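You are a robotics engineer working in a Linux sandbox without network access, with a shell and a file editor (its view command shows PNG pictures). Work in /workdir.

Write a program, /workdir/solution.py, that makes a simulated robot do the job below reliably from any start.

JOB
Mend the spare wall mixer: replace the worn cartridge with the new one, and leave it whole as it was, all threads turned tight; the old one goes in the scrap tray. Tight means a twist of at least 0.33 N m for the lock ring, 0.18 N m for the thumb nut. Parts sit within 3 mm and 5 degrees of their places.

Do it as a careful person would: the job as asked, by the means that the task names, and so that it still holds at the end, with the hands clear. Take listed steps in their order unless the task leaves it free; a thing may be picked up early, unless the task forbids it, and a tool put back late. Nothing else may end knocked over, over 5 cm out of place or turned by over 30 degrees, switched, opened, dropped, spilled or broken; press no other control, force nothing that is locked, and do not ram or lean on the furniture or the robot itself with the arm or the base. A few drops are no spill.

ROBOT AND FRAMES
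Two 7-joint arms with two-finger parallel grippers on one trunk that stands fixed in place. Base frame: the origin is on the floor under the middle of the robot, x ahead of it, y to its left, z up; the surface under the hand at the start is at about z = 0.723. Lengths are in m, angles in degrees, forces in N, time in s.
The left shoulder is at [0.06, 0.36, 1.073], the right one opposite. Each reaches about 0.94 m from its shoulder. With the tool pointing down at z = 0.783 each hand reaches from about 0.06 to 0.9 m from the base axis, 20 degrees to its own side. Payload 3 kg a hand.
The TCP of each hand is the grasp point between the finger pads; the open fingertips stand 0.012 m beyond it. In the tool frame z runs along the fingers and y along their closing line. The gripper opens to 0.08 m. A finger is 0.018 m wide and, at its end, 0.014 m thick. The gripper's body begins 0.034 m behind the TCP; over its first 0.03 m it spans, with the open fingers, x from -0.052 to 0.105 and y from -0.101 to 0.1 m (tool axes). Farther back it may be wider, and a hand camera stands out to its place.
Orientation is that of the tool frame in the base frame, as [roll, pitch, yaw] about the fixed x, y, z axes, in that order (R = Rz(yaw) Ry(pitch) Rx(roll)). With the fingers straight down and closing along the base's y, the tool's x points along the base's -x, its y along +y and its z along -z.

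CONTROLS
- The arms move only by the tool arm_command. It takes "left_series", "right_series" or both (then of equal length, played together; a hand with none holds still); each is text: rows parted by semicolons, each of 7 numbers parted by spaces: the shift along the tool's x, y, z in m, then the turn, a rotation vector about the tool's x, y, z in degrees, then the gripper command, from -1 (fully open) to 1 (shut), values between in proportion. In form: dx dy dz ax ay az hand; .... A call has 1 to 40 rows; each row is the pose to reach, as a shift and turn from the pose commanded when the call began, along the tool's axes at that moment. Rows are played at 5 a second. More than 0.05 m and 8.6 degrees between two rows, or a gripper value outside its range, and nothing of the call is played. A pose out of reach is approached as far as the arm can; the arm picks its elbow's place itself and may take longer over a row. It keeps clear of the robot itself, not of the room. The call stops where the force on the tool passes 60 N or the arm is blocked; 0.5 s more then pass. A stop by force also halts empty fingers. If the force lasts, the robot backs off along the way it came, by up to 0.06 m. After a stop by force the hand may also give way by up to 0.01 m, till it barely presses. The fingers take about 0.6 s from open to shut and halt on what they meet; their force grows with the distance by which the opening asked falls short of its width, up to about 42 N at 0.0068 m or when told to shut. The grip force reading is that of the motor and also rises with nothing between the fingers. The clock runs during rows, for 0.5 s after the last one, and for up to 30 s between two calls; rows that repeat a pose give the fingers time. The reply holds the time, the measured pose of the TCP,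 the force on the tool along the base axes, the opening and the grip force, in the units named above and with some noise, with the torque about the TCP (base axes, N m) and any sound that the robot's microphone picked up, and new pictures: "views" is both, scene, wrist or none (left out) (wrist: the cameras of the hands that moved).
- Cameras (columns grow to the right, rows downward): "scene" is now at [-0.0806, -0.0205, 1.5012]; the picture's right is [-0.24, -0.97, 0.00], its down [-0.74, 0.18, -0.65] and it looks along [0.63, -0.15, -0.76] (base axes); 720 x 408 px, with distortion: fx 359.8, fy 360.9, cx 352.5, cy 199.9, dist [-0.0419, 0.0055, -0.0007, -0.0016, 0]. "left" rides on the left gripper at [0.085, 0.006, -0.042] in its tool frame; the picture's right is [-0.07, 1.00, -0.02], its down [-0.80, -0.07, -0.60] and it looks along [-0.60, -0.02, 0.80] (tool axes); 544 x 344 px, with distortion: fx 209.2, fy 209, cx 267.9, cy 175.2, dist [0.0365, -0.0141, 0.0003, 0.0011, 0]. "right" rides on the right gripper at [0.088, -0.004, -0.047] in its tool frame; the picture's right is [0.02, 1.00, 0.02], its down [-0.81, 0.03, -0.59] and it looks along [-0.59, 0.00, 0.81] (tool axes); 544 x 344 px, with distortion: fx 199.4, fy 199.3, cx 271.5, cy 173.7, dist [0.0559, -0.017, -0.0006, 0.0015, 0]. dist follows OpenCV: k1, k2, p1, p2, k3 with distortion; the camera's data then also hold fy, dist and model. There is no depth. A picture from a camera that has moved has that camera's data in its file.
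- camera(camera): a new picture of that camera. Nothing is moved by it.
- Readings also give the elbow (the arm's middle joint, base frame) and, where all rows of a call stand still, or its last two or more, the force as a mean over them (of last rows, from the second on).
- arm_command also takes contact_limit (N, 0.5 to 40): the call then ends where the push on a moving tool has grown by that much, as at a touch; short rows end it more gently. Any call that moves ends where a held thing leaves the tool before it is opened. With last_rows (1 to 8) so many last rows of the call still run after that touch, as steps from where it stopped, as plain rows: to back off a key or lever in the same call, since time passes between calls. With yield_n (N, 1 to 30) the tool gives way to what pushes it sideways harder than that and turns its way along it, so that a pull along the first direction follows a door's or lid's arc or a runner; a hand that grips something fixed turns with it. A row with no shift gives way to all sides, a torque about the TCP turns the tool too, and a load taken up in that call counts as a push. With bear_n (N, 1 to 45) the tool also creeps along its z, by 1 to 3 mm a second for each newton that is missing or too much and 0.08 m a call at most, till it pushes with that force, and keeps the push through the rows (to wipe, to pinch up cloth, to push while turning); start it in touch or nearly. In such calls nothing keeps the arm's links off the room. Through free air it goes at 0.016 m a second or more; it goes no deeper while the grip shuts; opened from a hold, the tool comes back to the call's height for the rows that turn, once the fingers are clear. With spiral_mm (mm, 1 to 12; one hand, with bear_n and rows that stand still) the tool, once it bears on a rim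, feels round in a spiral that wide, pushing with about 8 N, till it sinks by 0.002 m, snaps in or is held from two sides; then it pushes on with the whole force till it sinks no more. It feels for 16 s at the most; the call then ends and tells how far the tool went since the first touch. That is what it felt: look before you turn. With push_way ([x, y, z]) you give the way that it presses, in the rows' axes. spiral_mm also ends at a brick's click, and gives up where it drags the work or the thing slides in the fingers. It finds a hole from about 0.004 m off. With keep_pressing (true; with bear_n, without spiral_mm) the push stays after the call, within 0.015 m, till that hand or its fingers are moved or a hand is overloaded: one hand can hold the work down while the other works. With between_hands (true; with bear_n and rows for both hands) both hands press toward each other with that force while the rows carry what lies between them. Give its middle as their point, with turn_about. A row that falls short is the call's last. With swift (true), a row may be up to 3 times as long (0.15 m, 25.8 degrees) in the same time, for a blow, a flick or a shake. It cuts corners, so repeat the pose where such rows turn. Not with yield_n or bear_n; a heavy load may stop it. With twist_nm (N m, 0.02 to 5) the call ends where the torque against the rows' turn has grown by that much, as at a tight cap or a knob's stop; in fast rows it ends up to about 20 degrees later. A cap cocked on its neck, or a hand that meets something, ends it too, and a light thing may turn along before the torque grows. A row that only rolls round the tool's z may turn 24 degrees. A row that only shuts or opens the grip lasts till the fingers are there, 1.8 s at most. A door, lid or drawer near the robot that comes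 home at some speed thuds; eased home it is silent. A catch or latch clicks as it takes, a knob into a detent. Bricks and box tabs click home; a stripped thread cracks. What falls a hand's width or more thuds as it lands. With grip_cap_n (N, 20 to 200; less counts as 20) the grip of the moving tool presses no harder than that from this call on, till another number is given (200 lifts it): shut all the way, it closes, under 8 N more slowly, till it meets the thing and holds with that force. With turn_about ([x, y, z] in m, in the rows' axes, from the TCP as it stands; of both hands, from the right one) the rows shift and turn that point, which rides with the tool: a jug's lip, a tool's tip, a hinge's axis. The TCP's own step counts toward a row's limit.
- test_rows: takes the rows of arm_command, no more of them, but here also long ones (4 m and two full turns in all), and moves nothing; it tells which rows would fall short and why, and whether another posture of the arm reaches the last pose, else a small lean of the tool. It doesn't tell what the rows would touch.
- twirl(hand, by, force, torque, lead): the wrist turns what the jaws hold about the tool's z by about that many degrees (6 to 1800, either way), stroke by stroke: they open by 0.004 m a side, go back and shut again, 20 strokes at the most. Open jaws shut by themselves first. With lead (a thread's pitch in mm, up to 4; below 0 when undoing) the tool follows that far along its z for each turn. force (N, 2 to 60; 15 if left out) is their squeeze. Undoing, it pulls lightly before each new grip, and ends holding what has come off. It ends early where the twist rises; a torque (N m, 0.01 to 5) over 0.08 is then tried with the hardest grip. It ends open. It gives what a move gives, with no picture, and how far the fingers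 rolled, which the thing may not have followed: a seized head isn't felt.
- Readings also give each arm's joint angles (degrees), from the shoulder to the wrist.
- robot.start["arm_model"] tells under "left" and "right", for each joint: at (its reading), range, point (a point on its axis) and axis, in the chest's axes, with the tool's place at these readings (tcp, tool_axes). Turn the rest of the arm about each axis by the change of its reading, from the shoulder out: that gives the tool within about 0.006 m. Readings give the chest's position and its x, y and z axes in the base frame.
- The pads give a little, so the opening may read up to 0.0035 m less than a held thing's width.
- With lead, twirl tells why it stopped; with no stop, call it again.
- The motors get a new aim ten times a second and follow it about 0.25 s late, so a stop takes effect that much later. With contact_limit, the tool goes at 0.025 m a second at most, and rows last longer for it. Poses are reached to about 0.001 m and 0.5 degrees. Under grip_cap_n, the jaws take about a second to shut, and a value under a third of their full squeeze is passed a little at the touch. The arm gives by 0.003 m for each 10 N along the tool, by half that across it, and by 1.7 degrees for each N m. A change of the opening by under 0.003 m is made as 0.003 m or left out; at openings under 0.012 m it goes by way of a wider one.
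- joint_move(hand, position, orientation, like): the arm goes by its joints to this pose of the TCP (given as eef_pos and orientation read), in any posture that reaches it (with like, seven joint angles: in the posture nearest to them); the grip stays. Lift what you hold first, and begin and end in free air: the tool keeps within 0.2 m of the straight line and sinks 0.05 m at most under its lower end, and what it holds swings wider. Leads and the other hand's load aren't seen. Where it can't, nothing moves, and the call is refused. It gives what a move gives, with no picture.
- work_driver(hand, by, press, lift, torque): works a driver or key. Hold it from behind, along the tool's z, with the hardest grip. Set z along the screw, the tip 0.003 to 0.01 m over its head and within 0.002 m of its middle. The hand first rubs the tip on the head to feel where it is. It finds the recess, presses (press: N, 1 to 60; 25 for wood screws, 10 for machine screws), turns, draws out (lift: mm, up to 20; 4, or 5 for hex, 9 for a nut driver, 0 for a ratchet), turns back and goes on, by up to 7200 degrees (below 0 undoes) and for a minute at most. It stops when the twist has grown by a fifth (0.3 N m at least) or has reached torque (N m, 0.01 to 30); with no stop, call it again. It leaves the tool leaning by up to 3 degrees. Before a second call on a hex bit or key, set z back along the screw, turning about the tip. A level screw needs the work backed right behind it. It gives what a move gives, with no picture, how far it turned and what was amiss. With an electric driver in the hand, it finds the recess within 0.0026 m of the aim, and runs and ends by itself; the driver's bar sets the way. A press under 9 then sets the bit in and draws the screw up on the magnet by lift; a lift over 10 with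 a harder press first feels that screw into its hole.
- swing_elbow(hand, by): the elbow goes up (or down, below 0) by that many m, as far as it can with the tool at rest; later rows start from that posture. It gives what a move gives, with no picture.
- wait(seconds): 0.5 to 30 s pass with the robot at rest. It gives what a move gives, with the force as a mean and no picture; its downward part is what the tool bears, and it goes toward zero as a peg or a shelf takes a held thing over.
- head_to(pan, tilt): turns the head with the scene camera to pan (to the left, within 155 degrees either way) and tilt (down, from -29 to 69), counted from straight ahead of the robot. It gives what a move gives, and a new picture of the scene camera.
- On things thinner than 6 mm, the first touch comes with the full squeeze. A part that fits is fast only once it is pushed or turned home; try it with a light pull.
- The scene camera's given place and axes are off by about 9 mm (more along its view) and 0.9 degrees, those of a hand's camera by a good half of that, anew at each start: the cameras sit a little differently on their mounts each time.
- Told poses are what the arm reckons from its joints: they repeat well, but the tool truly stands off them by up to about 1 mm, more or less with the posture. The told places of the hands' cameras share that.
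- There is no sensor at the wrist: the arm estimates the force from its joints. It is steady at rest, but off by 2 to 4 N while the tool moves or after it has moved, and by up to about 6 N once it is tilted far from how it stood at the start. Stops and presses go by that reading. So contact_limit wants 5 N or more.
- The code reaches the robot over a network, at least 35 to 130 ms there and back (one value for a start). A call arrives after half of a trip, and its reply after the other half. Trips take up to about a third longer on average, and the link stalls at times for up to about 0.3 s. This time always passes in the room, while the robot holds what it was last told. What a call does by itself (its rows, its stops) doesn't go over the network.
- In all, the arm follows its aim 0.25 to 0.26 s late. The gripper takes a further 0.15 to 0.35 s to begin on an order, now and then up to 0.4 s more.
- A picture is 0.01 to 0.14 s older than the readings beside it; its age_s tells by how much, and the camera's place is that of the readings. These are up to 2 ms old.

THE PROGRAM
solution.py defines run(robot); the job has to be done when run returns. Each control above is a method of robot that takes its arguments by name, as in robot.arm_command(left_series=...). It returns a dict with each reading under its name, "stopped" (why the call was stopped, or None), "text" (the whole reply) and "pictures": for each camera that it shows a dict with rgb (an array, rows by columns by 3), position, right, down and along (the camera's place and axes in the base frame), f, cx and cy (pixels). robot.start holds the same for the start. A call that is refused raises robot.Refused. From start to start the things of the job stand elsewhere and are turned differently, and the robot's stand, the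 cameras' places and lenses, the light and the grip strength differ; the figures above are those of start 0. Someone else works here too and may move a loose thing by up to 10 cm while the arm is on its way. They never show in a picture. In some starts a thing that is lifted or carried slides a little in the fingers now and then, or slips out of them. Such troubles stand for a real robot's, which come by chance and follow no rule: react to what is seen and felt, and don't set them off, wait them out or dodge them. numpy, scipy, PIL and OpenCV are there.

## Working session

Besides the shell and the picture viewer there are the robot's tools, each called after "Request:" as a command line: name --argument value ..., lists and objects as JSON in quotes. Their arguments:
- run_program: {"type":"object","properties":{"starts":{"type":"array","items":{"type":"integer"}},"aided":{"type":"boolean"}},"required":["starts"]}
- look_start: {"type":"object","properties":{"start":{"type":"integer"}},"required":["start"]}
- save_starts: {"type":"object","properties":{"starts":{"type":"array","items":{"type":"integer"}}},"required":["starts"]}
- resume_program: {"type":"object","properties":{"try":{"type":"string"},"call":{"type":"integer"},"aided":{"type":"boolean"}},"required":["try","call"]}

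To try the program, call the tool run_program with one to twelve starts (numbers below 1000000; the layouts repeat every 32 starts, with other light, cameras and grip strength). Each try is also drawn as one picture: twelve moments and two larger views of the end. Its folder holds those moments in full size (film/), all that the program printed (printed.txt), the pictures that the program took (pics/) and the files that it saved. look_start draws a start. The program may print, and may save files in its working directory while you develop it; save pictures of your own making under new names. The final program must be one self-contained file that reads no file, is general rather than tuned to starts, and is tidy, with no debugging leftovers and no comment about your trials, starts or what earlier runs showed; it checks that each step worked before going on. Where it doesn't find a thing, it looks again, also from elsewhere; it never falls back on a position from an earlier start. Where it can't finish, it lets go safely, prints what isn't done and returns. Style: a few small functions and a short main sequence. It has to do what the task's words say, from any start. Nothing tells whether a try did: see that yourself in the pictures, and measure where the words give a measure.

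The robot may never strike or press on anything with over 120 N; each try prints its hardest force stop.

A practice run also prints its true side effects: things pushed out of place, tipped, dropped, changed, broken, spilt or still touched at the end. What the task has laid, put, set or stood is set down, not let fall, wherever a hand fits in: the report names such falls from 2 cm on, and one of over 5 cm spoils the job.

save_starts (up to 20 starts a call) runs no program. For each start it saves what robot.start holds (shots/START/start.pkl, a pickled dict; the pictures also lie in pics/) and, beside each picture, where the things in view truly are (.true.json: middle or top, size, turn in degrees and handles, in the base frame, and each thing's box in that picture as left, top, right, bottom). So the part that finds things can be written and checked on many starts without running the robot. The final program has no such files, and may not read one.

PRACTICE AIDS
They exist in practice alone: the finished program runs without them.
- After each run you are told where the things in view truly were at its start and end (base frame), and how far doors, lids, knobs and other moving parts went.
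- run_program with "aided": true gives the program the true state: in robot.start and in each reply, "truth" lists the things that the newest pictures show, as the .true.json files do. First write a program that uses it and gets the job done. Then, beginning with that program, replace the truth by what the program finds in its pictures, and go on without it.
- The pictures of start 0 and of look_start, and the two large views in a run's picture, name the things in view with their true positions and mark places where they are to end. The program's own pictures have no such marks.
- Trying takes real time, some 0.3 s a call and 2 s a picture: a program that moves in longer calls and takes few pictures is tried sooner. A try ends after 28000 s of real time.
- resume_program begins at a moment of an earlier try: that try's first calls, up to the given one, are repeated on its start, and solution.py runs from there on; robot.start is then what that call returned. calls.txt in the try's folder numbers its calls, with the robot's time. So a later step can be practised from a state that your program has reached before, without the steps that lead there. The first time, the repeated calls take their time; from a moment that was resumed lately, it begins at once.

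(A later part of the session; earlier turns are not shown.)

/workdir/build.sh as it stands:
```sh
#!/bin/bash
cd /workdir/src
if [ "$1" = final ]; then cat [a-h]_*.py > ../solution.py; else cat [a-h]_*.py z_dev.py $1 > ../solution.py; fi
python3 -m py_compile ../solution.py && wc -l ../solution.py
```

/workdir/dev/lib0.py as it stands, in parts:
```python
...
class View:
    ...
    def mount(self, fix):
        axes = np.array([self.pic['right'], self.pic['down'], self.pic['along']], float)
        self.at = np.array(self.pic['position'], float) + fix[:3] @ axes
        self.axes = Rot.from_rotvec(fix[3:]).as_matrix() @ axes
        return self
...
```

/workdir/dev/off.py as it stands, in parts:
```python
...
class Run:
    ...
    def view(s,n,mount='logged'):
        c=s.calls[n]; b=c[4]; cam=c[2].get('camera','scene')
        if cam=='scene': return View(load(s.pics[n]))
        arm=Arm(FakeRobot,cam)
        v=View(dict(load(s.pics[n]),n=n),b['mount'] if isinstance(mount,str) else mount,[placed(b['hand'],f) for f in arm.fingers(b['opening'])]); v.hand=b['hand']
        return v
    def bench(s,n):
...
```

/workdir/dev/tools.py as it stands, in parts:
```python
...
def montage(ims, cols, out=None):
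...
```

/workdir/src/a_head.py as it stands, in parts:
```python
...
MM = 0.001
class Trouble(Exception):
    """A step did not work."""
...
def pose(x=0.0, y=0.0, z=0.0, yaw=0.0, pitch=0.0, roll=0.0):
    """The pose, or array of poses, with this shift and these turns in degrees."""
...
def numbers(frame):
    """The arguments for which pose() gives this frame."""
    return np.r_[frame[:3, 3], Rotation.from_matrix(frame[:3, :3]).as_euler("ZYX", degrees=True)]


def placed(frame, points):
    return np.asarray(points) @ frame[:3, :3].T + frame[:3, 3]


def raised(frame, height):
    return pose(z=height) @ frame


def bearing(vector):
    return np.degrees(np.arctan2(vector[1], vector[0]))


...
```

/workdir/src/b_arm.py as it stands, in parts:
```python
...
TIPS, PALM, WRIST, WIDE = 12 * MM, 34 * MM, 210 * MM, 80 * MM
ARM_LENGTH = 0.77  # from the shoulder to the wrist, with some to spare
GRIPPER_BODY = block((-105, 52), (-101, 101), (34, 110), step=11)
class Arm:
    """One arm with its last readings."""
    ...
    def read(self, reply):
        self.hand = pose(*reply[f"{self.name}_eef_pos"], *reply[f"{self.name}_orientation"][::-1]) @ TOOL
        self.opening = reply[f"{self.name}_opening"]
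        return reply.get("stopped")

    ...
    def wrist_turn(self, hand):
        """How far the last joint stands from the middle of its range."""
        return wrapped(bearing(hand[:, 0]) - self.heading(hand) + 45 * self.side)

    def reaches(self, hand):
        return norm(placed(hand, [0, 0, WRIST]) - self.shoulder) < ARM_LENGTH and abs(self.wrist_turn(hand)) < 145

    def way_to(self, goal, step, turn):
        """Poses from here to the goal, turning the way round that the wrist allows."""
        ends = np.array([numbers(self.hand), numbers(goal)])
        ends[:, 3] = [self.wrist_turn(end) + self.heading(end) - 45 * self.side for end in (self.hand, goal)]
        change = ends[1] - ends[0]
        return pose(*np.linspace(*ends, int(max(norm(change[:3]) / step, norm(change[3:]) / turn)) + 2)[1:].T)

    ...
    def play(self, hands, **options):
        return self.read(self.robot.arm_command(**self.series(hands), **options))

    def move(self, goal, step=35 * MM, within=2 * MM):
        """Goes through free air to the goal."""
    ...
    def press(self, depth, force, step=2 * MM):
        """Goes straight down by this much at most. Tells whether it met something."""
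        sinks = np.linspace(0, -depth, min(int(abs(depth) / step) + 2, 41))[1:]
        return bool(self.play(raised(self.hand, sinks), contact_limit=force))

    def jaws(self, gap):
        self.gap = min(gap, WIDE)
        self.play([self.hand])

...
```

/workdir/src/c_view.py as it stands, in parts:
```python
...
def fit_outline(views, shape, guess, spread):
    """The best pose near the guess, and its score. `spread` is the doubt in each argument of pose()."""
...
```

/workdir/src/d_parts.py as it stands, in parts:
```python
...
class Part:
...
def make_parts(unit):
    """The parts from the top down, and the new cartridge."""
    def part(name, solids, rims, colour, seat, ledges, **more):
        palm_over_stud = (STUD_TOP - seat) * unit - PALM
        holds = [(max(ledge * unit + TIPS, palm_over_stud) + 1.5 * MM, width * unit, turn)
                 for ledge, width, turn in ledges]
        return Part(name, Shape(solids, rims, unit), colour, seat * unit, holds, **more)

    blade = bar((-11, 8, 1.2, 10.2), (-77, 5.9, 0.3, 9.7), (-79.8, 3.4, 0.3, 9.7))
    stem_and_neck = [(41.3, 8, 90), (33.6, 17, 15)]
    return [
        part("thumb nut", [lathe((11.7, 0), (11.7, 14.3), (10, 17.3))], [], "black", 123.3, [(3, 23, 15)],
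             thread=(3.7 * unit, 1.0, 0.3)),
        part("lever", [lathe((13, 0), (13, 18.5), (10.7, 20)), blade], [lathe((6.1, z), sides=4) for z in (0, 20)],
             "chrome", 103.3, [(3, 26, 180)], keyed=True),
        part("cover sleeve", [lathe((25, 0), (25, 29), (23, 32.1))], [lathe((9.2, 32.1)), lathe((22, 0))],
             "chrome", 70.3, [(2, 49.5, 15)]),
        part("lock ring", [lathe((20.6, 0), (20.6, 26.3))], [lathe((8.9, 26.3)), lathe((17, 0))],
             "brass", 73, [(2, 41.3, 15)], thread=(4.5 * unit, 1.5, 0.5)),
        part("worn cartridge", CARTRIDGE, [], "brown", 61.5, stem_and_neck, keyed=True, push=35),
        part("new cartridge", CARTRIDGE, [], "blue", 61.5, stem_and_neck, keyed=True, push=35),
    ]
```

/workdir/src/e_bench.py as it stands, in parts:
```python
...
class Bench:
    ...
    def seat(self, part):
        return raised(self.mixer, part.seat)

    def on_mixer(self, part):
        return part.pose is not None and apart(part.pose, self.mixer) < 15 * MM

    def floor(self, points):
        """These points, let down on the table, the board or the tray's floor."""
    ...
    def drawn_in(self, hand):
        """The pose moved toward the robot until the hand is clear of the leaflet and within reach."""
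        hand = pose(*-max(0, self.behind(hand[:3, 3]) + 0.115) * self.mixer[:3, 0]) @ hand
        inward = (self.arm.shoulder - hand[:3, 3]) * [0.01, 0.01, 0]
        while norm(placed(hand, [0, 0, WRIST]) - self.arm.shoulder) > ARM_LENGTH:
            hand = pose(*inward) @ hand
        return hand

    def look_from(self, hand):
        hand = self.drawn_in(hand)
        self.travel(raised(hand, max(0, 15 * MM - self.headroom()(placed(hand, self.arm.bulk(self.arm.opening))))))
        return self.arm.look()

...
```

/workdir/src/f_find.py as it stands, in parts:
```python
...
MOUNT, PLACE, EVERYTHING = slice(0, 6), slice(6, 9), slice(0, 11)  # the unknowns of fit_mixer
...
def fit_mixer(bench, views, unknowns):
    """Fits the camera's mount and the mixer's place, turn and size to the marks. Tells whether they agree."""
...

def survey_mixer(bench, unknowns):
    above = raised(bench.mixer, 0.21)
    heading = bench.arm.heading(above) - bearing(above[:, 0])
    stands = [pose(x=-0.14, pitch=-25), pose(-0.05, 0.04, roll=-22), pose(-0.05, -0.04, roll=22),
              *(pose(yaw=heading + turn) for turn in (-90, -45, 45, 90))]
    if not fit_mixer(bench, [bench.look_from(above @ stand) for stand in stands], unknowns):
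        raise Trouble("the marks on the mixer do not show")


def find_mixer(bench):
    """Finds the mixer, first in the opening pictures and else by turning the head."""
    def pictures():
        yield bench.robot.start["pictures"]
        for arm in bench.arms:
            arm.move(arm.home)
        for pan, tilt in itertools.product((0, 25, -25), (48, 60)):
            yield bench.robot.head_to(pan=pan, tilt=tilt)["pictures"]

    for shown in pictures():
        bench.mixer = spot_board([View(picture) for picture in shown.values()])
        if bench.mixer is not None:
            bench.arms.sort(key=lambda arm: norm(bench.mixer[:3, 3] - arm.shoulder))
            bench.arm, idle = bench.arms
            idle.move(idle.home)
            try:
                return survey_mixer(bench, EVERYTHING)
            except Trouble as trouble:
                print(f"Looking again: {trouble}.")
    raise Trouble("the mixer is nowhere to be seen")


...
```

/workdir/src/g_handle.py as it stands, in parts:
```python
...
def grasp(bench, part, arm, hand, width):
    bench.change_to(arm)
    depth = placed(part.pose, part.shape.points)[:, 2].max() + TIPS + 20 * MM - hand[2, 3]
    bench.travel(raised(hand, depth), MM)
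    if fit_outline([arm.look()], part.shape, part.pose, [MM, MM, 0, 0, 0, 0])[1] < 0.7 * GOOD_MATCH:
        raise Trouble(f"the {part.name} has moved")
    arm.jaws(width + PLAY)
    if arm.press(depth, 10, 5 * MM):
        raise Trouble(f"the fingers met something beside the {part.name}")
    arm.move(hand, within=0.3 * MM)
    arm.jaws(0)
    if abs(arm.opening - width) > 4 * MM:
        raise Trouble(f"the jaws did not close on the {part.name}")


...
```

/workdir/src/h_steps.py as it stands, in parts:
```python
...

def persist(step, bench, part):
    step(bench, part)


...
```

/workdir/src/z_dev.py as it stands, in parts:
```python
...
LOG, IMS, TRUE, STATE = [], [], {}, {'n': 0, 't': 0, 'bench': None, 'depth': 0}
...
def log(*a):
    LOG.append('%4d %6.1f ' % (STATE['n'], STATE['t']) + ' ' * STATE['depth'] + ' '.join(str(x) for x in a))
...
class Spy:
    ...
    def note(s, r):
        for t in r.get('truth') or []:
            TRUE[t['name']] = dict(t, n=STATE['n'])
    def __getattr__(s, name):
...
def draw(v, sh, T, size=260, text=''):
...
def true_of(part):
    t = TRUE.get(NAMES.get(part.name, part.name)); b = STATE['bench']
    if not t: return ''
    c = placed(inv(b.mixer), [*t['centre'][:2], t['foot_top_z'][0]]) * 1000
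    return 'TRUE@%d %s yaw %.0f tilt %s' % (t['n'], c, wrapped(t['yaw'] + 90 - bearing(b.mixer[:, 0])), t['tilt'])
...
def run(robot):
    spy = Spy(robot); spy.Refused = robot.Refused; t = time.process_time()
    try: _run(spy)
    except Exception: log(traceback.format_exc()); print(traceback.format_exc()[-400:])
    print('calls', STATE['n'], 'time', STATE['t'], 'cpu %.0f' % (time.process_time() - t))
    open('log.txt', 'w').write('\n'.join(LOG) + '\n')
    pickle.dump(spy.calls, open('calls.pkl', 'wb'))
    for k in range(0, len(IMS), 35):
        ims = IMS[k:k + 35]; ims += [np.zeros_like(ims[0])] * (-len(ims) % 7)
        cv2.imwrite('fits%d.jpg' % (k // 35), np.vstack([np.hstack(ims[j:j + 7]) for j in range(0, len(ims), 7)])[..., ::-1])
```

```bash
cd /workdir/src; python3 - <<'E'
def sub(f,a,b,end=None):
    s=open(f).read()
    if end is None:
        assert a in s,(f,a); s=s.replace(a,b)
    else:
        i=s.index(a); j=s.index(end,i+1) if end else len(s); s=s[:i]+b+s[j:]
    open(f,'w').write(s)
import inspect
open('../dev/ed.py','w').write('''def sub(f,a,b,end=None):
    f='/workdir/src/'+f; s=open(f).read()
    if end is None:
        assert a in s,(f,a); s=s.replace(a,b)
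    else:
        i=s.index(a); j=s.index(end,i+1) if end else len(s); s=s[:i]+b+s[j:]
    open(f,'w').write(s)
''')
sub('f_find.py','def survey_mixer','''def survey_mixer(bench, unknowns):
    """Shifted views give the mixer's size, turned and leaning ones the camera's mount."""
    middle = raised(bench.mixer, 0.05)
    heading = bench.arm.heading(middle) - bearing(middle[:, 0])
    turns = [pose(pitch=-40), pose(roll=-35), pose(roll=35),
             *pose(yaw=heading + np.array([90, 70, 0, -70, -90]), pitch=[0, -30, 0, -30, 0])]
    stands = [pose(z=0.25), pose(y=0.09, z=0.17), pose(y=-0.09, z=0.17), pose(x=-0.15, z=0.1),
              *(turn @ pose(z=0.15) for turn in turns if unknowns == EVERYTHING)]
    if not fit_mixer(bench, [bench.look_from(middle @ stand) for stand in stands], unknowns):
        raise Trouble("the marks on the mixer do not show")


''','def find_mixer')
sub('d_parts.py','[(41.3, 8, 90), (33.6, 17, 15)]','[(45, 8, 90), (33.6, 17, 15)]')
sub('b_arm.py','ARM_LENGTH = 0.77  # from the shoulder to the wrist, with some to spare','ARM_FOLDED, ARM_LENGTH = 0.32, 0.77  # from the shoulder to the wrist, with some to spare')
sub('b_arm.py','    def reaches','''    def stretch(self, hand):
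        return norm(placed(hand, [0, 0, WRIST]) - self.shoulder)

    def reaches(self, hand):
        return ARM_FOLDED < self.stretch(hand) < ARM_LENGTH and abs(self.wrist_turn(hand)) < 145

''','    def way_to')
sub('e_bench.py','''        while norm(placed(hand, [0, 0, WRIST]) - self.arm.shoulder) > ARM_LENGTH:
            hand = pose(*inward) @ hand
''','''        while self.arm.stretch(hand) > ARM_LENGTH:
            hand = pose(*inward) @ hand
        while self.arm.stretch(hand) < ARM_FOLDED:
            hand = pose(x=0.01) @ hand
''')
sub('g_handle.py','''    if arm.press(depth, 10, 5 * MM):''','''    arm.press(depth, 10, 4 * MM)
    short = arm.hand[2, 3] - hand[2, 3]
    if short > 4 * MM:
        raise Trouble(f"the fingers met something beside the {part.name}")
    arm.move(raised(hand, max(0, short)), within=0.3 * MM)
''','    arm.jaws(0)')
sub('h_steps.py','def persist','''def let_go(bench):
    arm = bench.arm
    bench.robot.wait(seconds=2)
    if bench.held:
        bench.held.pose = arm.hand @ bench.grip
        if not bench.on_mixer(bench.held):
            bench.held.pose = pose(*bench.floor(bench.held.pose[:3, 3]))
    bench.held = None
    arm.jaws(WIDE)


def persist(step, bench, part):
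    for _ in range(3):
        try:
            return step(bench, part)
        except Trouble as trouble:
            print(f"Trying again: {trouble}."[:100])
            let_go(bench)
            if "nowhere" in str(trouble): raise
    raise Trouble("gave up")


''','def run')
sub('z_dev.py','''            TRUE[t['name']] = dict(t, n=STATE['n'])''','''            o, b = TRUE.get(t['name']), STATE['bench']
            held = bool(b and b.held and b.held.name in t['name'])
            if o and 'centre' in t and not held and not o['held'] and norm(np.subtract(o['centre'], t['centre'])) > 0.014:
                log('** MOVED', t['name'], 'since', o['n'], o['centre'], o['yaw'], '->', t['centre'], t['yaw'], t['tilt'], 'hand', b.arm.hand[:3, 3] * 1000)
            TRUE[t['name']] = dict(t, n=STATE['n'], held=held)''')
sub('z_dev.py','''            return r
        return f''','''            if 'heard' in r['text']: log('** ', [l for l in r['text'].split('\\n') if 'heard' in l])
            return r
        return f''')
sub('z_dev.py','''    print('calls',''','''    try:
        spy.head_to(pan=5, tilt=52)
        for p in STATE['bench'].parts: log('END', p.name, 'seat %.1f' % (p.seat * 1000), true_of(p))
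    except Exception: log(traceback.format_exc())
    print('calls',''')
E
../build.sh
```

```text
1040 ../solution.py
```

Request:
run_program --starts '[0,8,15,22,30,3]' --aided true

```text
start 0: the program ran to its end; ended at 764 s after 193 calls; force stops 0; side effects: none; picture: runs/018_start0/film.png
truly, at the start (base frame, m): new cartridge middle [0.553, -0.01, 0.76], turned -176.0 degrees; cover sleeve middle [0.647, 0.049, 0.81], turned -96.0 degrees; mixer lever middle [0.612, 0.053, 0.837], turned -96.0 degrees; thumb nut middle [0.647, 0.049, 0.857], turned 34.0 degrees; scrap top [0.615, -0.297, 0.727], turned -96.0 degrees; scrap tray middle [0.615, -0.297, 0.737], turned -96.0 degrees
truly, at the end (base frame, m): new cartridge middle [0.553, -0.01, 0.76], turned -176.0 degrees; cover sleeve middle [0.485, 0.226, 0.74], turned -81.0 degrees; mixer lever middle [0.634, 0.273, 0.734], turned -96.0 degrees; lock ring middle [0.647, 0.049, 0.814], turned 111.0 degrees; thumb nut middle [0.514, 0.122, 0.732], turned -153.0 degrees; worn cartridge middle [0.645, 0.05, 0.822], turned -95.0 degrees; scrap top [0.615, -0.297, 0.727], turned -96.0 degrees
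Trying again: the lock ring did not come off its thread.
Trying again: the lock ring did not come off its thread.
Trying again: the lock ring did not come off its thread.
Not done: gave up.
calls 193 time 764.1 cpu 13

start 8: the program ran to its end; ended at 596 s after 197 calls; force stops 0; side effects: none; picture: runs/018_start8/film.png
truly, at the start (base frame, m): new cartridge middle [0.696, -0.317, 0.77], turned -172.0 degrees; cover sleeve middle [0.73, -0.136, 0.826], turned -105.0 degrees; mixer lever middle [0.693, -0.127, 0.857], turned -105.0 degrees; thumb nut middle [0.73, -0.136, 0.878], turned -105.0 degrees; scrap top [0.724, -0.425, 0.733], turned -100.0 degrees; scrap tray middle [0.724, -0.425, 0.742], turned -100.0 degrees
truly, at the end (base frame, m): new cartridge middle [0.696, -0.317, 0.77], turned -172.0 degrees; cover sleeve middle [0.62, 0.078, 0.747], turned -105.0 degrees; mixer lever middle [0.527, -0.144, 0.74], turned -75.0 degrees; lock ring middle [0.73, -0.136, 0.832], turned 50.0 degrees; thumb nut middle [0.59, -0.038, 0.739], turned -108.0 degrees; worn cartridge middle [0.728, -0.136, 0.839], turned -98.0 degrees; scrap top [0.724, -0.425, 0.733], turned -100.0 degrees
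Trying again: the lock ring did not come off its thread.
Trying again: the lock ring did not come off its thread.
Trying again: the lock ring did not come off its thread.
Not done: gave up.
calls 197 time 595.8 cpu 14

start 15: the program ran to its end; ended at 657 s after 276 calls; force stops 0; side effects: none; picture: runs/018_start15/film.png
truly, at the start (base frame, m): new cartridge middle [0.733, 0.009, 0.764], turned -67.0 degrees; cover sleeve middle [0.622, 0.172, 0.818], turned -80.0 degrees; mixer lever middle [0.586, 0.165, 0.845], turned -80.0 degrees; thumb nut middle [0.622, 0.172, 0.869], turned 133.0 degrees; scrap top [0.621, -0.121, 0.729], turned -139.0 degrees; scrap tray middle [0.621, -0.121, 0.739], turned -139.0 degrees
truly, at the end (base frame, m): new cartridge middle [0.62, 0.171, 0.834], turned -81.0 degrees; cover sleeve middle [0.58, 0.407, 0.742], turned -79.0 degrees; mixer lever middle [0.453, 0.139, 0.736], turned -110.0 degrees; lock ring middle [0.449, 0.344, 0.739], turned -80.0 degrees; thumb nut middle [0.47, 0.226, 0.734], turned 130.0 degrees; worn cartridge middle [0.62, -0.12, 0.768], turned -109.0 degrees; scrap top [0.621, -0.121, 0.729], turned -139.0 degrees
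Trying again: the new cartridge does not go down.
Trying again: the new cartridge does not go down.
Trying again: the new cartridge does not go down.
Not done: gave up.
calls 276 time 657.0 cpu 22

start 22: the program ran to its end; ended at 1248 s after 508 calls; force stops 0; side effects: none; picture: runs/018_start22/film.png
truly, at the start (base frame, m): new cartridge middle [0.787, -0.174, 0.752], turned 101.0 degrees; cover sleeve middle [0.743, 0.025, 0.803], turned -99.0 degrees; mixer lever middle [0.708, 0.03, 0.832], turned -99.0 degrees; thumb nut middle [0.743, 0.025, 0.851], turned -99.0 degrees; scrap top [0.702, -0.318, 0.718], turned -108.0 degrees; scrap tray middle [0.702, -0.318, 0.728], turned -108.0 degrees
truly, at the end (base frame, m): cover sleeve middle [0.743, 0.024, 0.803], turned -108.0 degrees; mixer lever middle [0.708, 0.031, 0.832], turned -101.0 degrees; thumb nut middle [0.743, 0.025, 0.851], turned -36.0 degrees; worn cartridge middle [0.69, -0.314, 0.756], turned -93.0 degrees; scrap top [0.702, -0.318, 0.718], turned -108.0 degrees
the new cartridge does not sit right
calls 508 time 1247.7 cpu 51

start 30: the program ran to its end; ended at 492 s after 196 calls; force stops 0; side effects: none; picture: runs/018_start30/film.png
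truly, at the start (base frame, m): new cartridge middle [0.583, 0.063, 0.764], turned 33.0 degrees; cover sleeve middle [0.719, 0.262, 0.816], turned -77.0 degrees; mixer lever middle [0.685, 0.254, 0.843], turned -77.0 degrees; thumb nut middle [0.719, 0.262, 0.865], turned -69.0 degrees; scrap top [0.805, -0.004, 0.73], turned 56.0 degrees
truly, at the end (base frame, m): new cartridge middle [0.583, 0.063, 0.764], turned 33.0 degrees; cover sleeve middle [0.667, 0.497, 0.743], turned -62.0 degrees; mixer lever middle [0.551, 0.212, 0.737], turned -92.0 degrees; lock ring middle [0.719, 0.262, 0.82], turned -136.0 degrees; thumb nut middle [0.566, 0.31, 0.735], turned 111.0 degrees; worn cartridge middle [0.718, 0.261, 0.828], turned -77.0 degrees; scrap top [0.805, -0.004, 0.73], turned 56.0 degrees
Trying again: the lock ring did not come off its thread.
Trying again: the lock ring did not come off its thread.
Trying again: the lock ring did not come off its thread.
Not done: gave up.
calls 196 time 492.4 cpu 13

start 3: the program ran to its end; ended at 969 s after 505 calls; force stops 0; side effects: none; picture: runs/018_start3/film.png
truly, at the start (base frame, m): new cartridge middle [0.632, -0.002, 0.764], turned 5.0 degrees; cover sleeve middle [0.619, 0.199, 0.813], turned -81.0 degrees; mixer lever middle [0.585, 0.193, 0.839], turned -81.0 degrees; thumb nut middle [0.619, 0.199, 0.859], turned 157.0 degrees; scrap top [0.685, -0.131, 0.731], turned -77.0 degrees; scrap tray middle [0.685, -0.131, 0.74], turned -77.0 degrees
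truly, at the end (base frame, m): new cartridge middle [0.503, 0.038, 0.764], turned -20.0 degrees; cover sleeve middle [0.506, 0.404, 0.743], turned -66.0 degrees; mixer lever middle [0.455, 0.15, 0.737], turned -110.0 degrees; lock ring middle [0.416, 0.328, 0.74], turned 99.0 degrees; thumb nut middle [0.472, 0.236, 0.736], turned -15.0 degrees; worn cartridge middle [0.68, -0.126, 0.767], turned -106.0 degrees; scrap top [0.685, -0.132, 0.731], turned -77.0 degrees
Trying again: no grip on the new cartridge serves.
Trying again: no grip on the new cartridge serves.
Trying again: no grip on the new cartridge serves.
Not done: gave up.
calls 505 time 968.5 cpu 48
```

```bash
cd /workdir/runs; for s in 0 8 30 15 22 3; do echo == $s; ../dev/lg 018_start$s 125 200 | grep "twirl\|ring x3\|\*\*" | sed "s/{.*}//; s/moved \[[^]]*\]//" | cut -c1-170; done; echo; ../dev/lg 018_start15 190 245 | grep -v "{12}" | sed "s/moved \[[^]]*\]//" | tail -16; ../dev/lg 018_start3 200 260 | grep "choose\|set_down"
```

```text
== 0
 140 324.5 FIT lock ring x3 0.51 at [-0.6 0.4 73. -0. 1.2 0.6]  TRUE@140 [0.2 -0.4 73.3] yaw -155 tilt 0 
 149 401.3 . twirl  z 107.0 open 64.1 F [-0.3, 1.3, -0.8] -840.0 
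 150 469.3 . twirl  z 110.5 open 64.1 F [0.1, -0.2, -0.2] -720.0 
 151 529.7 . twirl  z 117.0 open 10.4 F [0.0, -0.4, 0.0] -439.0 the grip shut on nothing
 160 546.7 FIT lock ring x3 0.57 at [-0. 0.3 77.2 -0. 0.3 0.4]  TRUE@160 [0.2 -0.4 77.3] yaw -36 tilt 0 
 169 630.7 . twirl  z 110.7 open 64.1 F [-0.5, 1.0, 0.0] -840.0 
 170 691.7 . twirl  z 117.1 open 10.4 F [-0.1, 0.4, -0.3] -439.0 the grip shut on nothing
 179 708.8 FIT lock ring x3 0.55 at [-0.4 0. 77.3 -0. 0.9 -0. ]  TRUE@179 [0.2 -0.4 77.3] yaw 143 tilt 0 
 188 752.7 . twirl  z 116.8 open 10.4 F [0.1, 0.4, -0.4] -123.0 the grip shut on nothing
== 8
 142 342.6 FIT lock ring x3 0.51 at [-0.2 -0.8 81.1 -0. 0.8 -1.1]  TRUE@142 [0.9 0.3 83.2] yaw 124 tilt 0 
 151 419.6 . twirl  z 124.4 open 70.6 F [-0.9, -0.8, 0.1] -940.0 
 152 463.8 . twirl  z 130.8 open 10.9 F [0.5, -0.4, -0.8] -238.0 the grip shut on nothing
 162 480.2 FIT lock ring x3 0.48 at [-0.4 -0.2 87.7 -0. 1.1 0.1]  TRUE@162 [0.9 0.3 90.2] yaw 155 tilt 0 
 171 523.6 . twirl  z 130.2 open 9.8 F [-1.3, 1.0, 0.2] -179.0 the grip shut on nothing
 181 539.7 FIT lock ring x3 0.53 at [-0. -1.4 88.1 -0. 0.6 -1.3]  TRUE@181 [0.9 0.3 90.2] yaw 147 tilt 0 
 191 583.0 . twirl  z 130.4 open 12.6 F [-0.8, -0.5, 0.4] -213.0 the grip shut on nothing
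== 30
 143 293.6 FIT lock ring x3 0.44 at [-0.5 0.6 74.6 -0. 0.9 1.2]  TRUE@143 [-0.7 0.8 75.5] yaw 0 tilt 0 
 152 368.3 . twirl  z 112.0 open 66.9 F [0.1, 0.3, -0.4] -840.0 
 153 406.9 . twirl  z 112.9 open 66.9 F [-1.2, -1.0, -3.2] -190.0 the twist at the wrist rose to the torque asked for
 163 422.9 FIT lock ring x3 0.52 at [-0.9 0.8 80.2 0. 1.3 1.1]  TRUE@163 [-0.7 0.8 80.5] yaw -60 tilt 0 
 172 444.9 . twirl  z 113.4 open 66.1 F [-1.3, -2.2, -0.5] -10.0 the twist at the wrist rose to the torque asked for
 182 461.2 FIT lock ring x3 0.52 at [-0.7 0.5 80. 0. 1.1 0.8]  TRUE@182 [-0.7 0.8 80.5] yaw -60 tilt 0 
 191 483.0 . twirl  z 111.8 open 67.1 F [-1.7, 0.2, -0.9] -10.0 the twist at the wrist rose to the torque asked for
== 15
 135 304.7 FIT lock ring x3 0.50 at [-0.5 0.1 77.4 -0. 0.9 0.3]  TRUE@135 [-0.9 -0.2 78.1] yaw -0 tilt 0 
 144 383.4 . twirl  z 117.0 open 68.0 F [0.8, 0.5, -0.1] -840.0 
 145 417.4 . twirl  z 123.6 open 45.2 F [-0.2, 1.2, -1.7] -360.0 it has come off its thread and is still held
== 22
 181 425.7 FIT lock ring x3 0.39 at [0. 0.3 75.4 -0. 1.1 0.6]  TRUE@181 [0.7 -0.6 75.9] yaw -175 tilt 0 
 191 503.8 . twirl  z 112.6 open 65.3 F [-1.7, 3.0, 1.2] -810.0 
 192 522.7 . twirl  z 117.6 open 42.2 F [0.2, 0.7, -0.5] -180.0 it has come off its thread and is still held
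== 3
 134 292.5 FIT lock ring x3 0.47 at [-0.6 0.6 70.4 0. 0.6 0.4]  TRUE@134 [-0.3 0.8 71.5] yaw 0 tilt 0 
 144 369.7 . twirl  z 103.3 open 63.7 F [-0.6, -1.2, 0.8] -840.0 
 145 416.0 . twirl  z 112.3 open 41.6 F [-0.5, -1.1, -0.8] -540.0 it has come off its thread and is still held

 222 559.3 FIT new cartridge x3 0.51 at [-0.2 -1. 71.1 -1. 0.6 -2.3]  TRUE@222 [-3.1 0.3 68.8] yaw 1 tilt 2 
 222 559.3 choose_grip -> left [0. -0.3 133.1 -1. 0. 0. ] w 8.6 
 224 562.5 FIT new cartridge x1 0.49 at [0.1 0.7 71.1 -1. 0. 0. ]  TRUE@224 [-3.1 0.3 68.8] yaw 1 tilt 2 
 226 567.9 . {10} z 132.9 open 28.4 F [0.8, 2.1, -0.7] 
 230 571.6 grasp -> opening 8.5 
 231 573.8 . {40} z 161.0 open 8.3 F [-0.6, 1.5, -2.0] 
 231 573.8 insert new cartridge
 236 577.2 fit_mixer -> True [623.19, 172.42, 725.17, 10.23] s 1.077 mount [0.2 0. 6.4 -0.2 -3.5 -1.7] 
 236 577.2 FIT new cartridge x1 0.58 at [3.6 -0.3 91.9 1.5 -1.7 0.7]  TRUE@236 [-2.4 -1. 90.8] yaw 1 tilt 2 
 240 581.8 . {7} z 151.2 open 8.3 F [-0.5, 1.0, 0.5] TOUCH
 241 584.3 . {35} z 150.3 open 8.3 F [-1.3, 0.9, 0.5] TOUCH
 242 587.4 . {'bear_n': 35, 'spiral_mm': 3} z 140.1 open 8.3 F [-1.8, -0.2, -2.2] it sank and bears again, or is held from two sides; 
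 242 587.4 !! insert the new cartridge does not go down
 242 587.4 !! fit the new cartridge does not go down
 243 590.0 . wait {'seconds': 2} z 354.9 open 79.9 F [0.2, 1.4, 0.5] 
 244 591.4 fit new cartridge
 204 512.5 set_down [-140. -140. 0. 60. 0. 0.]
 219 537.4 choose_grip -> None 
 219 537.4 choose_grip -> left [-139.9 -140.7 59. -30. 0. 0. ] w 7.9 
 229 550.9 set_down [-140. -140. 0. 60. 0. 0.]
 244 575.7 choose_grip -> None 
 244 575.7 choose_grip -> left [-139.3 -140.2 59. -32.1 0. 0. ] w 7.9 
 255 590.1 set_down [-140. -140. 0. 60. 0. 0.]
```

```bash
cd /workdir/src; cat > x1.py <<'E'
def run(robot):
    a = Arm(robot, 'left'); a.gap = 0
    last = {}
    rd = a.read
    def read(r): last.update(r); return rd(r)
    a.read = read
    def show(tag):
        print(tag, (a.hand[:3, 3] * 1000), numbers(a.hand)[3:], round(a.opening * 1000, 1), last['left_wrist_force'], last['left_ft_torque'], [(x['centre'], x['tilt'], x['yaw']) for x in last['truth'] if x['name'] == 'lock ring'], (last['stopped'] or '')[:30])
    robot.camera(camera='left')
    a.jaws(0); show('shut')
    for k in range(9):
        a.play([raised(a.hand, 0.001)] * 2); show('up')
    robot.camera(camera='left')
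E
../build.sh x1.py
```

```text
1053 ../solution.py
```

Request:
resume_program --try "018_start0" --call 168 --aided true

```text
start 0: the program ran to its end; ended at 568 s after 12 calls; force stops 0; side effects: mx ring is still touched; picture: runs/019_start0/film.png
truly, at the start (base frame, m): new cartridge middle [0.553, -0.01, 0.76], turned -176.0 degrees; cover sleeve middle [0.647, 0.049, 0.81], turned -96.0 degrees; mixer lever middle [0.612, 0.053, 0.837], turned -96.0 degrees; thumb nut middle [0.647, 0.049, 0.857], turned 34.0 degrees; scrap top [0.615, -0.297, 0.727], turned -96.0 degrees; scrap tray middle [0.615, -0.297, 0.737], turned -96.0 degrees
truly, at the end (base frame, m): new cartridge middle [0.553, -0.01, 0.76], turned -176.0 degrees; cover sleeve middle [0.485, 0.226, 0.74], turned -81.0 degrees; mixer lever middle [0.634, 0.273, 0.734], turned -96.0 degrees; lock ring middle [0.647, 0.05, 0.823], turned -132.0 degrees; thumb nut middle [0.514, 0.122, 0.732], turned -153.0 degrees; worn cartridge middle [0.645, 0.05, 0.822], turned -96.0 degrees; scrap top [0.615, -0.297, 0.727], turned -96.0 degrees; leaflet middle [0.955, 0.09, 0.849], turned -110.0 degrees; scrap tray middle [0.615, -0.297, 0.737], turned -96.0 degrees
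shut [646.8  49.6 831. ] [-20.8   0.1  -0. ] 41.8 [-0.5, -2.9, 0.0] [0.05, 0.1, 0.06] [([0.647, 0.049, 0.814], 0, -132.0)] 
up [646.8  49.6 831. ] [-20.8   0.1  -0. ] 41.8 [0.4, -3.3, 0.0] [0.02, 0.08, 0.06] [([0.647, 0.049, 0.814], 0, -132.0)] 
up [646.6  49.9 832.9] [-20.8   0.1  -0. ] 41.8 [-0.4, -1.7, -0.1] [-0.05, 0.03, 0.07] [([0.647, 0.05, 0.816], 0, -132.0)] 
up [646.9  50.1 834.1] [-20.8   0.1   0.1] 41.8 [-0.4, -0.3, -1.2] [0.15, 0.06, 0.07] [([0.647, 0.05, 0.818], 0, -132.0)] 
up [646.8  50.2 834.9] [-20.8   0.1   0.1] 41.8 [-0.3, -0.3, -1.2] [0.15, 0.02, -0.08] [([0.647, 0.05, 0.818], 0, -132.0)] 
up [646.9  50.3 835.8] [-20.8   0.1   0.1] 41.8 [-0.5, -0.6, -1.4] [0.01, 0.08, -0.07] [([0.647, 0.05, 0.819], 0, -132.0)] 
up [646.8  50.3 837.4] [-20.8   0.1   0.1] 41.8 [-0.4, -0.5, -1.4] [0.1, 0.04, 0.0] [([0.647, 0.05, 0.821], 0, -132.0)] 
up [646.7  50.4 838. ] [-20.8   0.1   0.1] 41.8 [-0.3, -0.5, -1.2] [0.11, 0.1, -0.03] [([0.647, 0.05, 0.822], 0, -132.0)] 
up [646.9  50.3 838.9] [-20.8   0.1   0.1] 41.8 [-0.4, -0.5, -1.3] [0.08, 0.0, -0.01] [([0.647, 0.05, 0.822], 0, -132.0)] 
up [646.9  50.4 839.5] [-20.8   0.1   0.1] 41.8 [-0.4, -0.3, -1.1] [0.07, 0.07, 0.01] [([0.647, 0.05, 0.823], 0, -132.0)]
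```

Request:
resume_program --try "018_start30" --call 171 --aided true

```text
start 30: the program ran to its end; ended at 442 s after 12 calls; force stops 0; side effects: mx ring is still touched; picture: runs/020_start30/film.png
truly, at the start (base frame, m): new cartridge middle [0.583, 0.063, 0.764], turned 33.0 degrees; cover sleeve middle [0.719, 0.262, 0.816], turned -77.0 degrees; mixer lever middle [0.685, 0.254, 0.843], turned -77.0 degrees; thumb nut middle [0.719, 0.262, 0.865], turned -69.0 degrees; scrap top [0.805, -0.004, 0.73], turned 56.0 degrees
truly, at the end (base frame, m): new cartridge middle [0.583, 0.063, 0.764], turned 33.0 degrees; cover sleeve middle [0.667, 0.497, 0.743], turned -62.0 degrees; mixer lever middle [0.551, 0.212, 0.737], turned -92.0 degrees; lock ring middle [0.72, 0.261, 0.83], turned -137.0 degrees; thumb nut middle [0.566, 0.31, 0.735], turned 111.0 degrees; worn cartridge middle [0.718, 0.261, 0.828], turned -77.0 degrees; scrap top [0.805, -0.004, 0.73], turned 56.0 degrees; scrap tray middle [0.805, -0.004, 0.74], turned 56.0 degrees; leaflet middle [1.093, 0.279, 0.867], turned -81.0 degrees
shut [718.6 261.7 839.7] [-2.4  0.  -0.2] 43.9 [1.0, -0.5, -2.6] [-0.14, 0.03, -0.12] [([0.719, 0.262, 0.82], 0, -137.0)] 
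up [719.  261.6 840.2] [-2.4  0.  -0.2] 43.9 [0.7, -0.7, -2.5] [-0.08, 0.02, -0.17] [([0.72, 0.262, 0.821], 0, -137.0)] 
up [719.2 261.5 841.7] [-2.4  0.  -0.2] 43.9 [0.4, -0.4, -2.6] [-0.11, 0.14, -0.11] [([0.72, 0.261, 0.822], 0, -137.0)] 
up [719.  261.4 843.2] [-2.4  0.  -0.2] 43.9 [-0.1, 0.5, -3.9] [-0.15, 0.0, -0.03] [([0.72, 0.261, 0.824], 0, -137.0)] 
up [719.2 261.7 843.9] [-2.4  0.  -0.2] 43.9 [0.5, 0.6, -3.0] [-0.08, 0.04, 0.02] [([0.72, 0.261, 0.824], 0, -137.0)] 
up [719.3 261.4 844.7] [-2.4  0.  -0.2] 43.9 [0.2, 0.8, -3.1] [-0.16, 0.03, 0.1] [([0.72, 0.261, 0.825], 0, -137.0)] 
up [719.  261.5 846.2] [-2.4  0.  -0.2] 43.9 [-0.9, 0.7, -2.9] [-0.12, -0.06, -0.01] [([0.72, 0.261, 0.827], 0, -137.0)] 
up [719.2 261.7 847. ] [-2.4  0.  -0.2] 43.9 [-0.6, 0.7, -3.0] [-0.16, 0.01, -0.07] [([0.72, 0.261, 0.827], 0, -137.0)] 
up [719.1 261.6 847.9] [-2.4  0.  -0.2] 43.9 [-0.6, 1.1, -3.5] [-0.19, 0.04, -0.11] [([0.72, 0.261, 0.828], 0, -137.0)] 
up [719.3 261.6 849.3] [-2.4  0.  -0.2] 43.9 [-0.8, 0.5, -2.9] [-0.22, -0.07, -0.19] [([0.72, 0.261, 0.83], 0, -137.0)]
```

```bash
cd /workdir/runs; W=190 ../dev/lg 018_start15 183 215 | grep -v "{12}\|!!" | sed "s/ mount.*//"; echo; W=190 ../dev/lg 018_start22 262 600 | grep -v "{12}\|{10}\|!!\|choose\|grasp" | sed "s/ s 1.0.* mount.*//; s/ F \[[^]]*\]//; s/moved \[[^]]*\]//; s/TRUE@[0-9]*/T/; s/{'force.*}//" | cut -d' ' -f2,4-
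```

```text
 186 484.8 fit new cartridge
 193 497.2 FIT new cartridge x3 0.46 at [82.2 -180.3 2.4 -10.2 0. 0. ] moved [0.3 0.1 2.4 0. 0. 0. ] TRUE@193 [79.4 -180.3 0.1] yaw 13 tilt 0 
 193 497.2 FIT new cartridge x3 0.55 at [82.2 -180.3 2.6 11. 0. 0. ] moved [0. -0. 0.2 0.3 0. 0. ] TRUE@193 [79.4 -180.3 0.1] yaw 13 tilt 0 
 193 497.2 choose_grip -> left [82.2 -180.3 64.6 11. 0. 0. ] w 8.6 
 195 501.2 FIT new cartridge x1 0.59 at [82.4 -180.1 2.6 11. 0. 0. ] moved [0.2 0.2 0. -0. 0. 0. ] TRUE@195 [79.4 -180.3 0.1] yaw 13 tilt 0 
 197 506.2 . {10} z 64.9 open 29.2 F [-1.0, 1.4, -0.2] 
 201 509.8 grasp -> opening 8.3 
 201 509.8 insert new cartridge
 206 515.6 fit_mixer -> True [623.08, 172.27, 725.19, 10.23] s 1.077
 206 515.6 FIT new cartridge x1 0.58 at [1.6 0.6 92.6 0.6 0.1 0.2] moved [1.4 0.6 -1.4 0.7 0.4 0.4] TRUE@206 [-2.1 0.1 91.8] yaw 1 tilt 0 
 210 521.4 . {7} z 142.2 open 8.3 F [0.1, 0.8, -1.6] TOUCH
 211 524.7 . {35} z 135.8 open 8.3 F [3.9, -1.1, -2.0] TOUCH
 212 541.7 . {'bear_n': 35, 'spiral_mm': 3} z 134.1 open 8.3 F [-4.2, -6.0, 7.8] 
 213 544.2 . wait {'seconds': 2} z 354.9 open 79.9 F [-1.2, 2.4, 0.6] 
 214 546.7 fit new cartridge

265 FIT new cartridge x1 0.47 at [-138.1 -120. 101.2 -152.4 -0.3 1.2]  T [-138.5 -120.5 101.9] yaw -150 tilt 1 
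265 set_down [-140. -120. 0. -150. 0. 0.]
267 . {6} z 59.7 open 8.2 TOUCH
269 . {6} z 56.8 open 18.0 
280 FIT new cartridge x3 0.26 at [-140.2 -119.7 0.4 8.9 0. 0. ]  T [-138.8 -118.5 -0.1] yaw -151 tilt 0 
280 FIT new cartridge x3 0.29 at [-140.7 -119.9 0.7 -167.1 0. 0. ]  T [-138.8 -118.5 -0.1] yaw -151 tilt 0 
280 measure -> False 
289 FIT new cartridge x3 0.24 at [-140.5 -119.8 0.4 8.9 0. 0. ]  T [-138.8 -118.5 -0.1] yaw -151 tilt 0 
289 FIT new cartridge x3 0.25 at [-141.2 -119.4 0.7 -170.2 0. 0. ]  T [-138.8 -118.5 -0.1] yaw -151 tilt 0 
289 measure -> False 
298 FIT new cartridge x3 0.26 at [-140.6 -119.6 0.5 8.9 0. 0. ]  T [-138.8 -118.5 -0.1] yaw -151 tilt 0 
298 FIT new cartridge x3 0.27 at [-140.9 -119.8 0.6 -170.9 0. 0. ]  T [-138.8 -118.5 -0.1] yaw -151 tilt 0 
298 measure -> False 
305 FIT new cartridge x3 0.25 at [-140.7 -119.7 0.2 8.9 0. 0. ]  T [-138.8 -118.5 -0.1] yaw -151 tilt 0 
305 FIT new cartridge x3 0.26 at [-141.1 -120. 0.6 -171.8 0. 0. ]  T [-138.8 -118.5 -0.1] yaw -151 tilt 0 
305 measure -> False 
314 FIT new cartridge x3 0.27 at [-140.2 -119.6 0.7 8.9 0. 0. ]  T [-138.8 -118.5 -0.1] yaw -151 tilt 0 
314 FIT new cartridge x3 0.30 at [-140.7 -119.9 0.6 -166.5 0. 0. ]  T [-138.8 -118.5 -0.1] yaw -151 tilt 0 
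314 measure -> False 
321 FIT new cartridge x3 0.28 at [-140.6 -119.4 0.1 8.9 0. 0. ]  T [-138.8 -118.5 -0.1] yaw -151 tilt 0 
321 FIT new cartridge x3 0.32 at [-140.7 -119.2 0.2 -167.4 0. 0. ]  T [-138.8 -118.5 -0.1] yaw -151 tilt 0 
328 FIT new cartridge x1 0.39 at [-140.9 -119.2 0.2 -167.4 0. 0. ]  T [-138.8 -118.5 -0.1] yaw -151 tilt 0 
334 insert new cartridge
340 fit_mixer -> True [742.99, 25.69, 714.47, -8.87]
340 FIT new cartridge x1 0.45 at [0.9 -0.2 90.4 -1. 2.1 -0.1]  T [-1.9 -1. 90.5] yaw -1 tilt 1 
344 . {7} z 128.3 open 8.2 TOUCH
345 . {35} z 123.5 open 8.2 
356 FIT new cartridge x3 0.36 at [0.5 -0.7 64.2 0. 0. 0. ]  T [-1.7 -2. 62.5] yaw -1 tilt 1 
356 FIT new cartridge x3 0.33 at [0.1 0.6 64. -88.7 1.7 -0.6]  T [-1.7 -2. 62.5] yaw -1 tilt 1 
356 fit lock ring
365 FIT lock ring x3 0.66 at [-141. 199.9 -0.2 8.9 0. 0. ]  T [-141.3 198.9 -0.5] yaw 1 tilt 0 
367 FIT lock ring x1 0.74 at [-140.9 200. -0.2 8.9 0. 0. ]  T [-141.3 198.9 -0.5] yaw 1 tilt 0 
371 insert lock ring
376 fit_mixer -> True [742.82, 25.79, 714.41, -8.87]
376 FIT lock ring x1 0.65 at [-1.2 -0.3 146.9 0.3 1.1 -0.2]  T [-0.7 -0.9 146.6] yaw -7 tilt 0 
380 . {7} z 111.4 open 42.8 TOUCH
381 . twirl  z 105.8 open 65.3 892.0 the twist at the wrist rose to the torque asked for
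391 FIT lock ring x3 0.41 at [0.1 0.1 74.2 0. 0.5 0.6]  T [0.3 -0.8 74.6] yaw 165 tilt 0 
391 fit cover sleeve
401 FIT cover sleeve x3 0.50 at [-21.5 239. 0. 8.9 0. 0. ]  T [-20.7 237.9 -0.4] yaw -0 tilt 0 
404 FIT cover sleeve x1 0.58 at [-21.7 238.9 0. 8.9 0. 0. ]  T [-20.7 237.9 -0.4] yaw -0 tilt 0 
410 insert cover sleeve
415 fit_mixer -> True [742.63, 25.87, 714.47, -8.87]
415 FIT cover sleeve x1 0.55 at [-0.5 -1.1 146.2 0.1 0.2 0.4]  T [0.7 -1.8 144.5] yaw -9 tilt 0 
419 . {7} z 107.0 open 51.7 TOUCH
429 FIT cover sleeve x3 0.42 at [1.6 -0.4 72.8 0. -0.9 -0.1]  T [0.7 -1.8 72.5] yaw -9 tilt 0 
429 fit lever
440 FIT lever x3 0.40 at [-139.9 -21.7 0.1 -0.4 0. 0. ]  T [-175.3 -22.2 -0.5] yaw -0 tilt 0 
442 FIT lever x1 0.41 at [-139.1 -22.3 0.1 -0.4 0. 0. ]  T [-175.3 -22.2 -0.5] yaw -0 tilt 0 
446 insert lever
451 fit_mixer -> True [742.8, 25.64, 714.35, -8.87]
451 FIT lever x1 0.46 at [2.3 -0.3 145.4 0.3 -4.5 0.8]  T [-36. -1.2 145.6] yaw -0 tilt 0 
455 . {7} z 124.1 open 26.2 TOUCH
465 FIT lever x3 0.39 at [0.6 -1.1 107.3 -2.2 -2.5 -1.3]  T [-35.2 -0.1 102.6] yaw -2 tilt 3 
465 fit thumb nut
477 FIT thumb nut x3 0.72 at [-140.7 80.1 0. 8.9 0. 0. ]  T [-140.8 79.6 -0.4] yaw 179 tilt 0 
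479 FIT thumb nut x1 0.61 at [-140.3 80.1 0. 8.9 0. 0. ]  T [-140.8 79.6 -0.4] yaw 179 tilt 0 
485 insert thumb nut
490 fit_mixer -> True [742.87, 25.59, 714.12, -8.87]
490 FIT thumb nut x1 0.53 at [0.8 -1. 145.6 15.1 0.3 0.4]  T [-0.6 -1.7 145.9] yaw -174 tilt 0 
494 . {7} z 149.0 open 22.8 TOUCH
495 . twirl  z 144.8 open 35.7 1120.0 
496 . twirl  z 143.3 open 35.4 429.0 the twist at the wrist rose to the torque asked for
506 FIT thumb nut x3 0.65 at [0.2 -0. 128.4 0. -0.6 -0.2]  T [0.2 -0.6 127.9] yaw 63 tilt 0 
508 END thumb nut seat 127.9 T [0.2 -0.6 127.9] yaw 63 tilt 0
508 END lever seat 107.2 T [-35.3 -0. 106.9] yaw -2 tilt 0
508 END cover sleeve seat 72.9 T [0.4 -1.5 72.9] yaw -9 tilt 0
508 END lock ring seat 75.7 T [0.2 -0.6 74.9] yaw 165 tilt 0
508 END worn cartridge seat 63.8 T [0.1 -343.7 3.9] yaw 6 tilt 0
508 END new cartridge seat 63.8 T [-1.8 -0.9 62.9] yaw -2 tilt 0
```

```bash
cd /workdir/src; cat > x1.py <<'E'
def run(robot):
    a = Arm(robot, 'left'); a.gap = 0
    last = {}
    rd = a.read
    def read(r): last.update(r); return rd(r)
    a.read = read
    def show(tag):
        print(tag, (a.hand[:3, 3] * 1000), round(a.opening * 1000, 1), last['left_wrist_force'], last['left_ft_torque'], [(x['foot_top_z'][0], x['tilt'], x['yaw']) for x in last['truth'] if x['name'] == 'new cartridge'], (last['stopped'] or '')[:30])
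    robot.camera(camera='left')
    for k in range(13):
        a.play([raised(a.hand, -0.002)] * 2); show('')
        if last['left_wrist_force'][2] > 46: break
    robot.camera(camera='left')
E
../build.sh x1.py; cd ../dev; cat > t8.py <<'E'
exec(open('off.py').read())
r=Run('018_start22'); ims=[]
for n0,T in ((280,pose(-.1404,-.1194,0,-151)),(356,pose(0,0,.0628,-1))):
    B=r.bench(n0); ns=[n for n in sorted(r.pics) if n<=n0][-3:]
    for n in ns:
        v=r.view(n); p=B.parts[-1]
        ims.append(draw(v,p.shape,B.mixer@T,320,'%.2f'%fit_outline([v],p.shape,B.mixer@T,[MM/3]*3+[0]*3)[1]))
        v.rgb=np.dstack([cv2.resize(norm(v.ridges,axis=2),None,fx=.5,fy=.5,interpolation=cv2.INTER_AREA)*400]*3); ims.append(draw(v,p.shape,B.mixer@T,320))
montage(ims[::2]+ims[1::2],6,'m1.png')
E
python3 t8.py
```

```text
1053 ../solution.py
```

Request:
resume_program --try "018_start15" --call 210 --aided true

```text
start 15: the program ran to its end; ended at 535 s after 15 calls; force stops 0; side effects: mx cartridge is still touched; picture: runs/021_start15/film.png
truly, at the start (base frame, m): new cartridge middle [0.733, 0.009, 0.764], turned -67.0 degrees; cover sleeve middle [0.622, 0.172, 0.818], turned -80.0 degrees; mixer lever middle [0.586, 0.165, 0.845], turned -80.0 degrees; thumb nut middle [0.622, 0.172, 0.869], turned 133.0 degrees; scrap top [0.621, -0.121, 0.729], turned -139.0 degrees; scrap tray middle [0.621, -0.121, 0.739], turned -139.0 degrees
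truly, at the end (base frame, m): new cartridge middle [0.622, 0.171, 0.836], turned -80.0 degrees; cover sleeve middle [0.58, 0.407, 0.742], turned -79.0 degrees; mixer lever middle [0.453, 0.139, 0.736], turned -110.0 degrees; lock ring middle [0.449, 0.344, 0.739], turned -80.0 degrees; thumb nut middle [0.47, 0.226, 0.734], turned 130.0 degrees; worn cartridge middle [0.62, -0.12, 0.768], turned -109.0 degrees; scrap top [0.621, -0.121, 0.729], turned -139.0 degrees; leaflet middle [0.875, 0.127, 0.854], turned -81.0 degrees; scrap tray middle [0.621, -0.121, 0.739], turned -139.0 degrees
 [623.9 172.1 867.4] 8.3 [-1.8, 1.1, 3.2] [0.0, 0.14, 0.09] [(0.803, 0, -80.0)] 
 [623.9 172.1 867.4] 8.3 [-3.3, 1.3, 7.7] [0.02, 0.19, 0.1] [(0.803, 1, -80.0)] 
 [624.  172.1 867.4] 8.3 [-4.3, 1.5, 12.2] [0.06, 0.27, 0.1] [(0.803, 1, -80.0)] 
 [624.2 172.2 867.4] 8.1 [-5.7, 1.9, 16.7] [0.01, 0.35, 0.13] [(0.802, 1, -80.0)] 
 [624.4 172.2 867.2] 8.3 [-6.1, 2.2, 20.5] [0.01, 0.36, 0.14] [(0.802, 1, -80.0)] 
 [624.8 172.3 867. ] 8.3 [-5.3, 2.3, 24.4] [0.0, 0.36, 0.13] [(0.802, 2, -80.0)] 
 [625.5 172.4 866.9] 8.3 [-5.4, 2.3, 26.4] [0.03, 0.37, 0.14] [(0.802, 2, -80.0)] 
 [625.4 172.5 863.9] 8.3 [-3.5, 1.6, 26.0] [0.08, 0.32, 0.06] [(0.799, 2, -80.0)] 
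 [625.7 172.4 862.1] 8.3 [-3.5, 1.9, 26.2] [0.17, 0.26, -0.03] [(0.797, 2, -80.0)] 
 [625.3 172.1 861.2] 8.3 [-4.5, 3.2, 31.0] [0.16, 0.43, 0.09] [(0.796, 2, -80.0)] 
 [625.4 172.1 861.1] 8.3 [-5.6, 3.7, 35.3] [0.12, 0.47, 0.07] [(0.796, 2, -80.0)] 
 [625.6 172.1 861. ] 8.3 [-6.7, 4.1, 39.4] [0.13, 0.49, 0.08] [(0.796, 3, -80.0)] 
 [626.3 172.2 860.3] 8.3 [-5.6, 4.0, 40.7] [0.09, 0.47, 0.06] [(0.795, 4, -80.0)]
```

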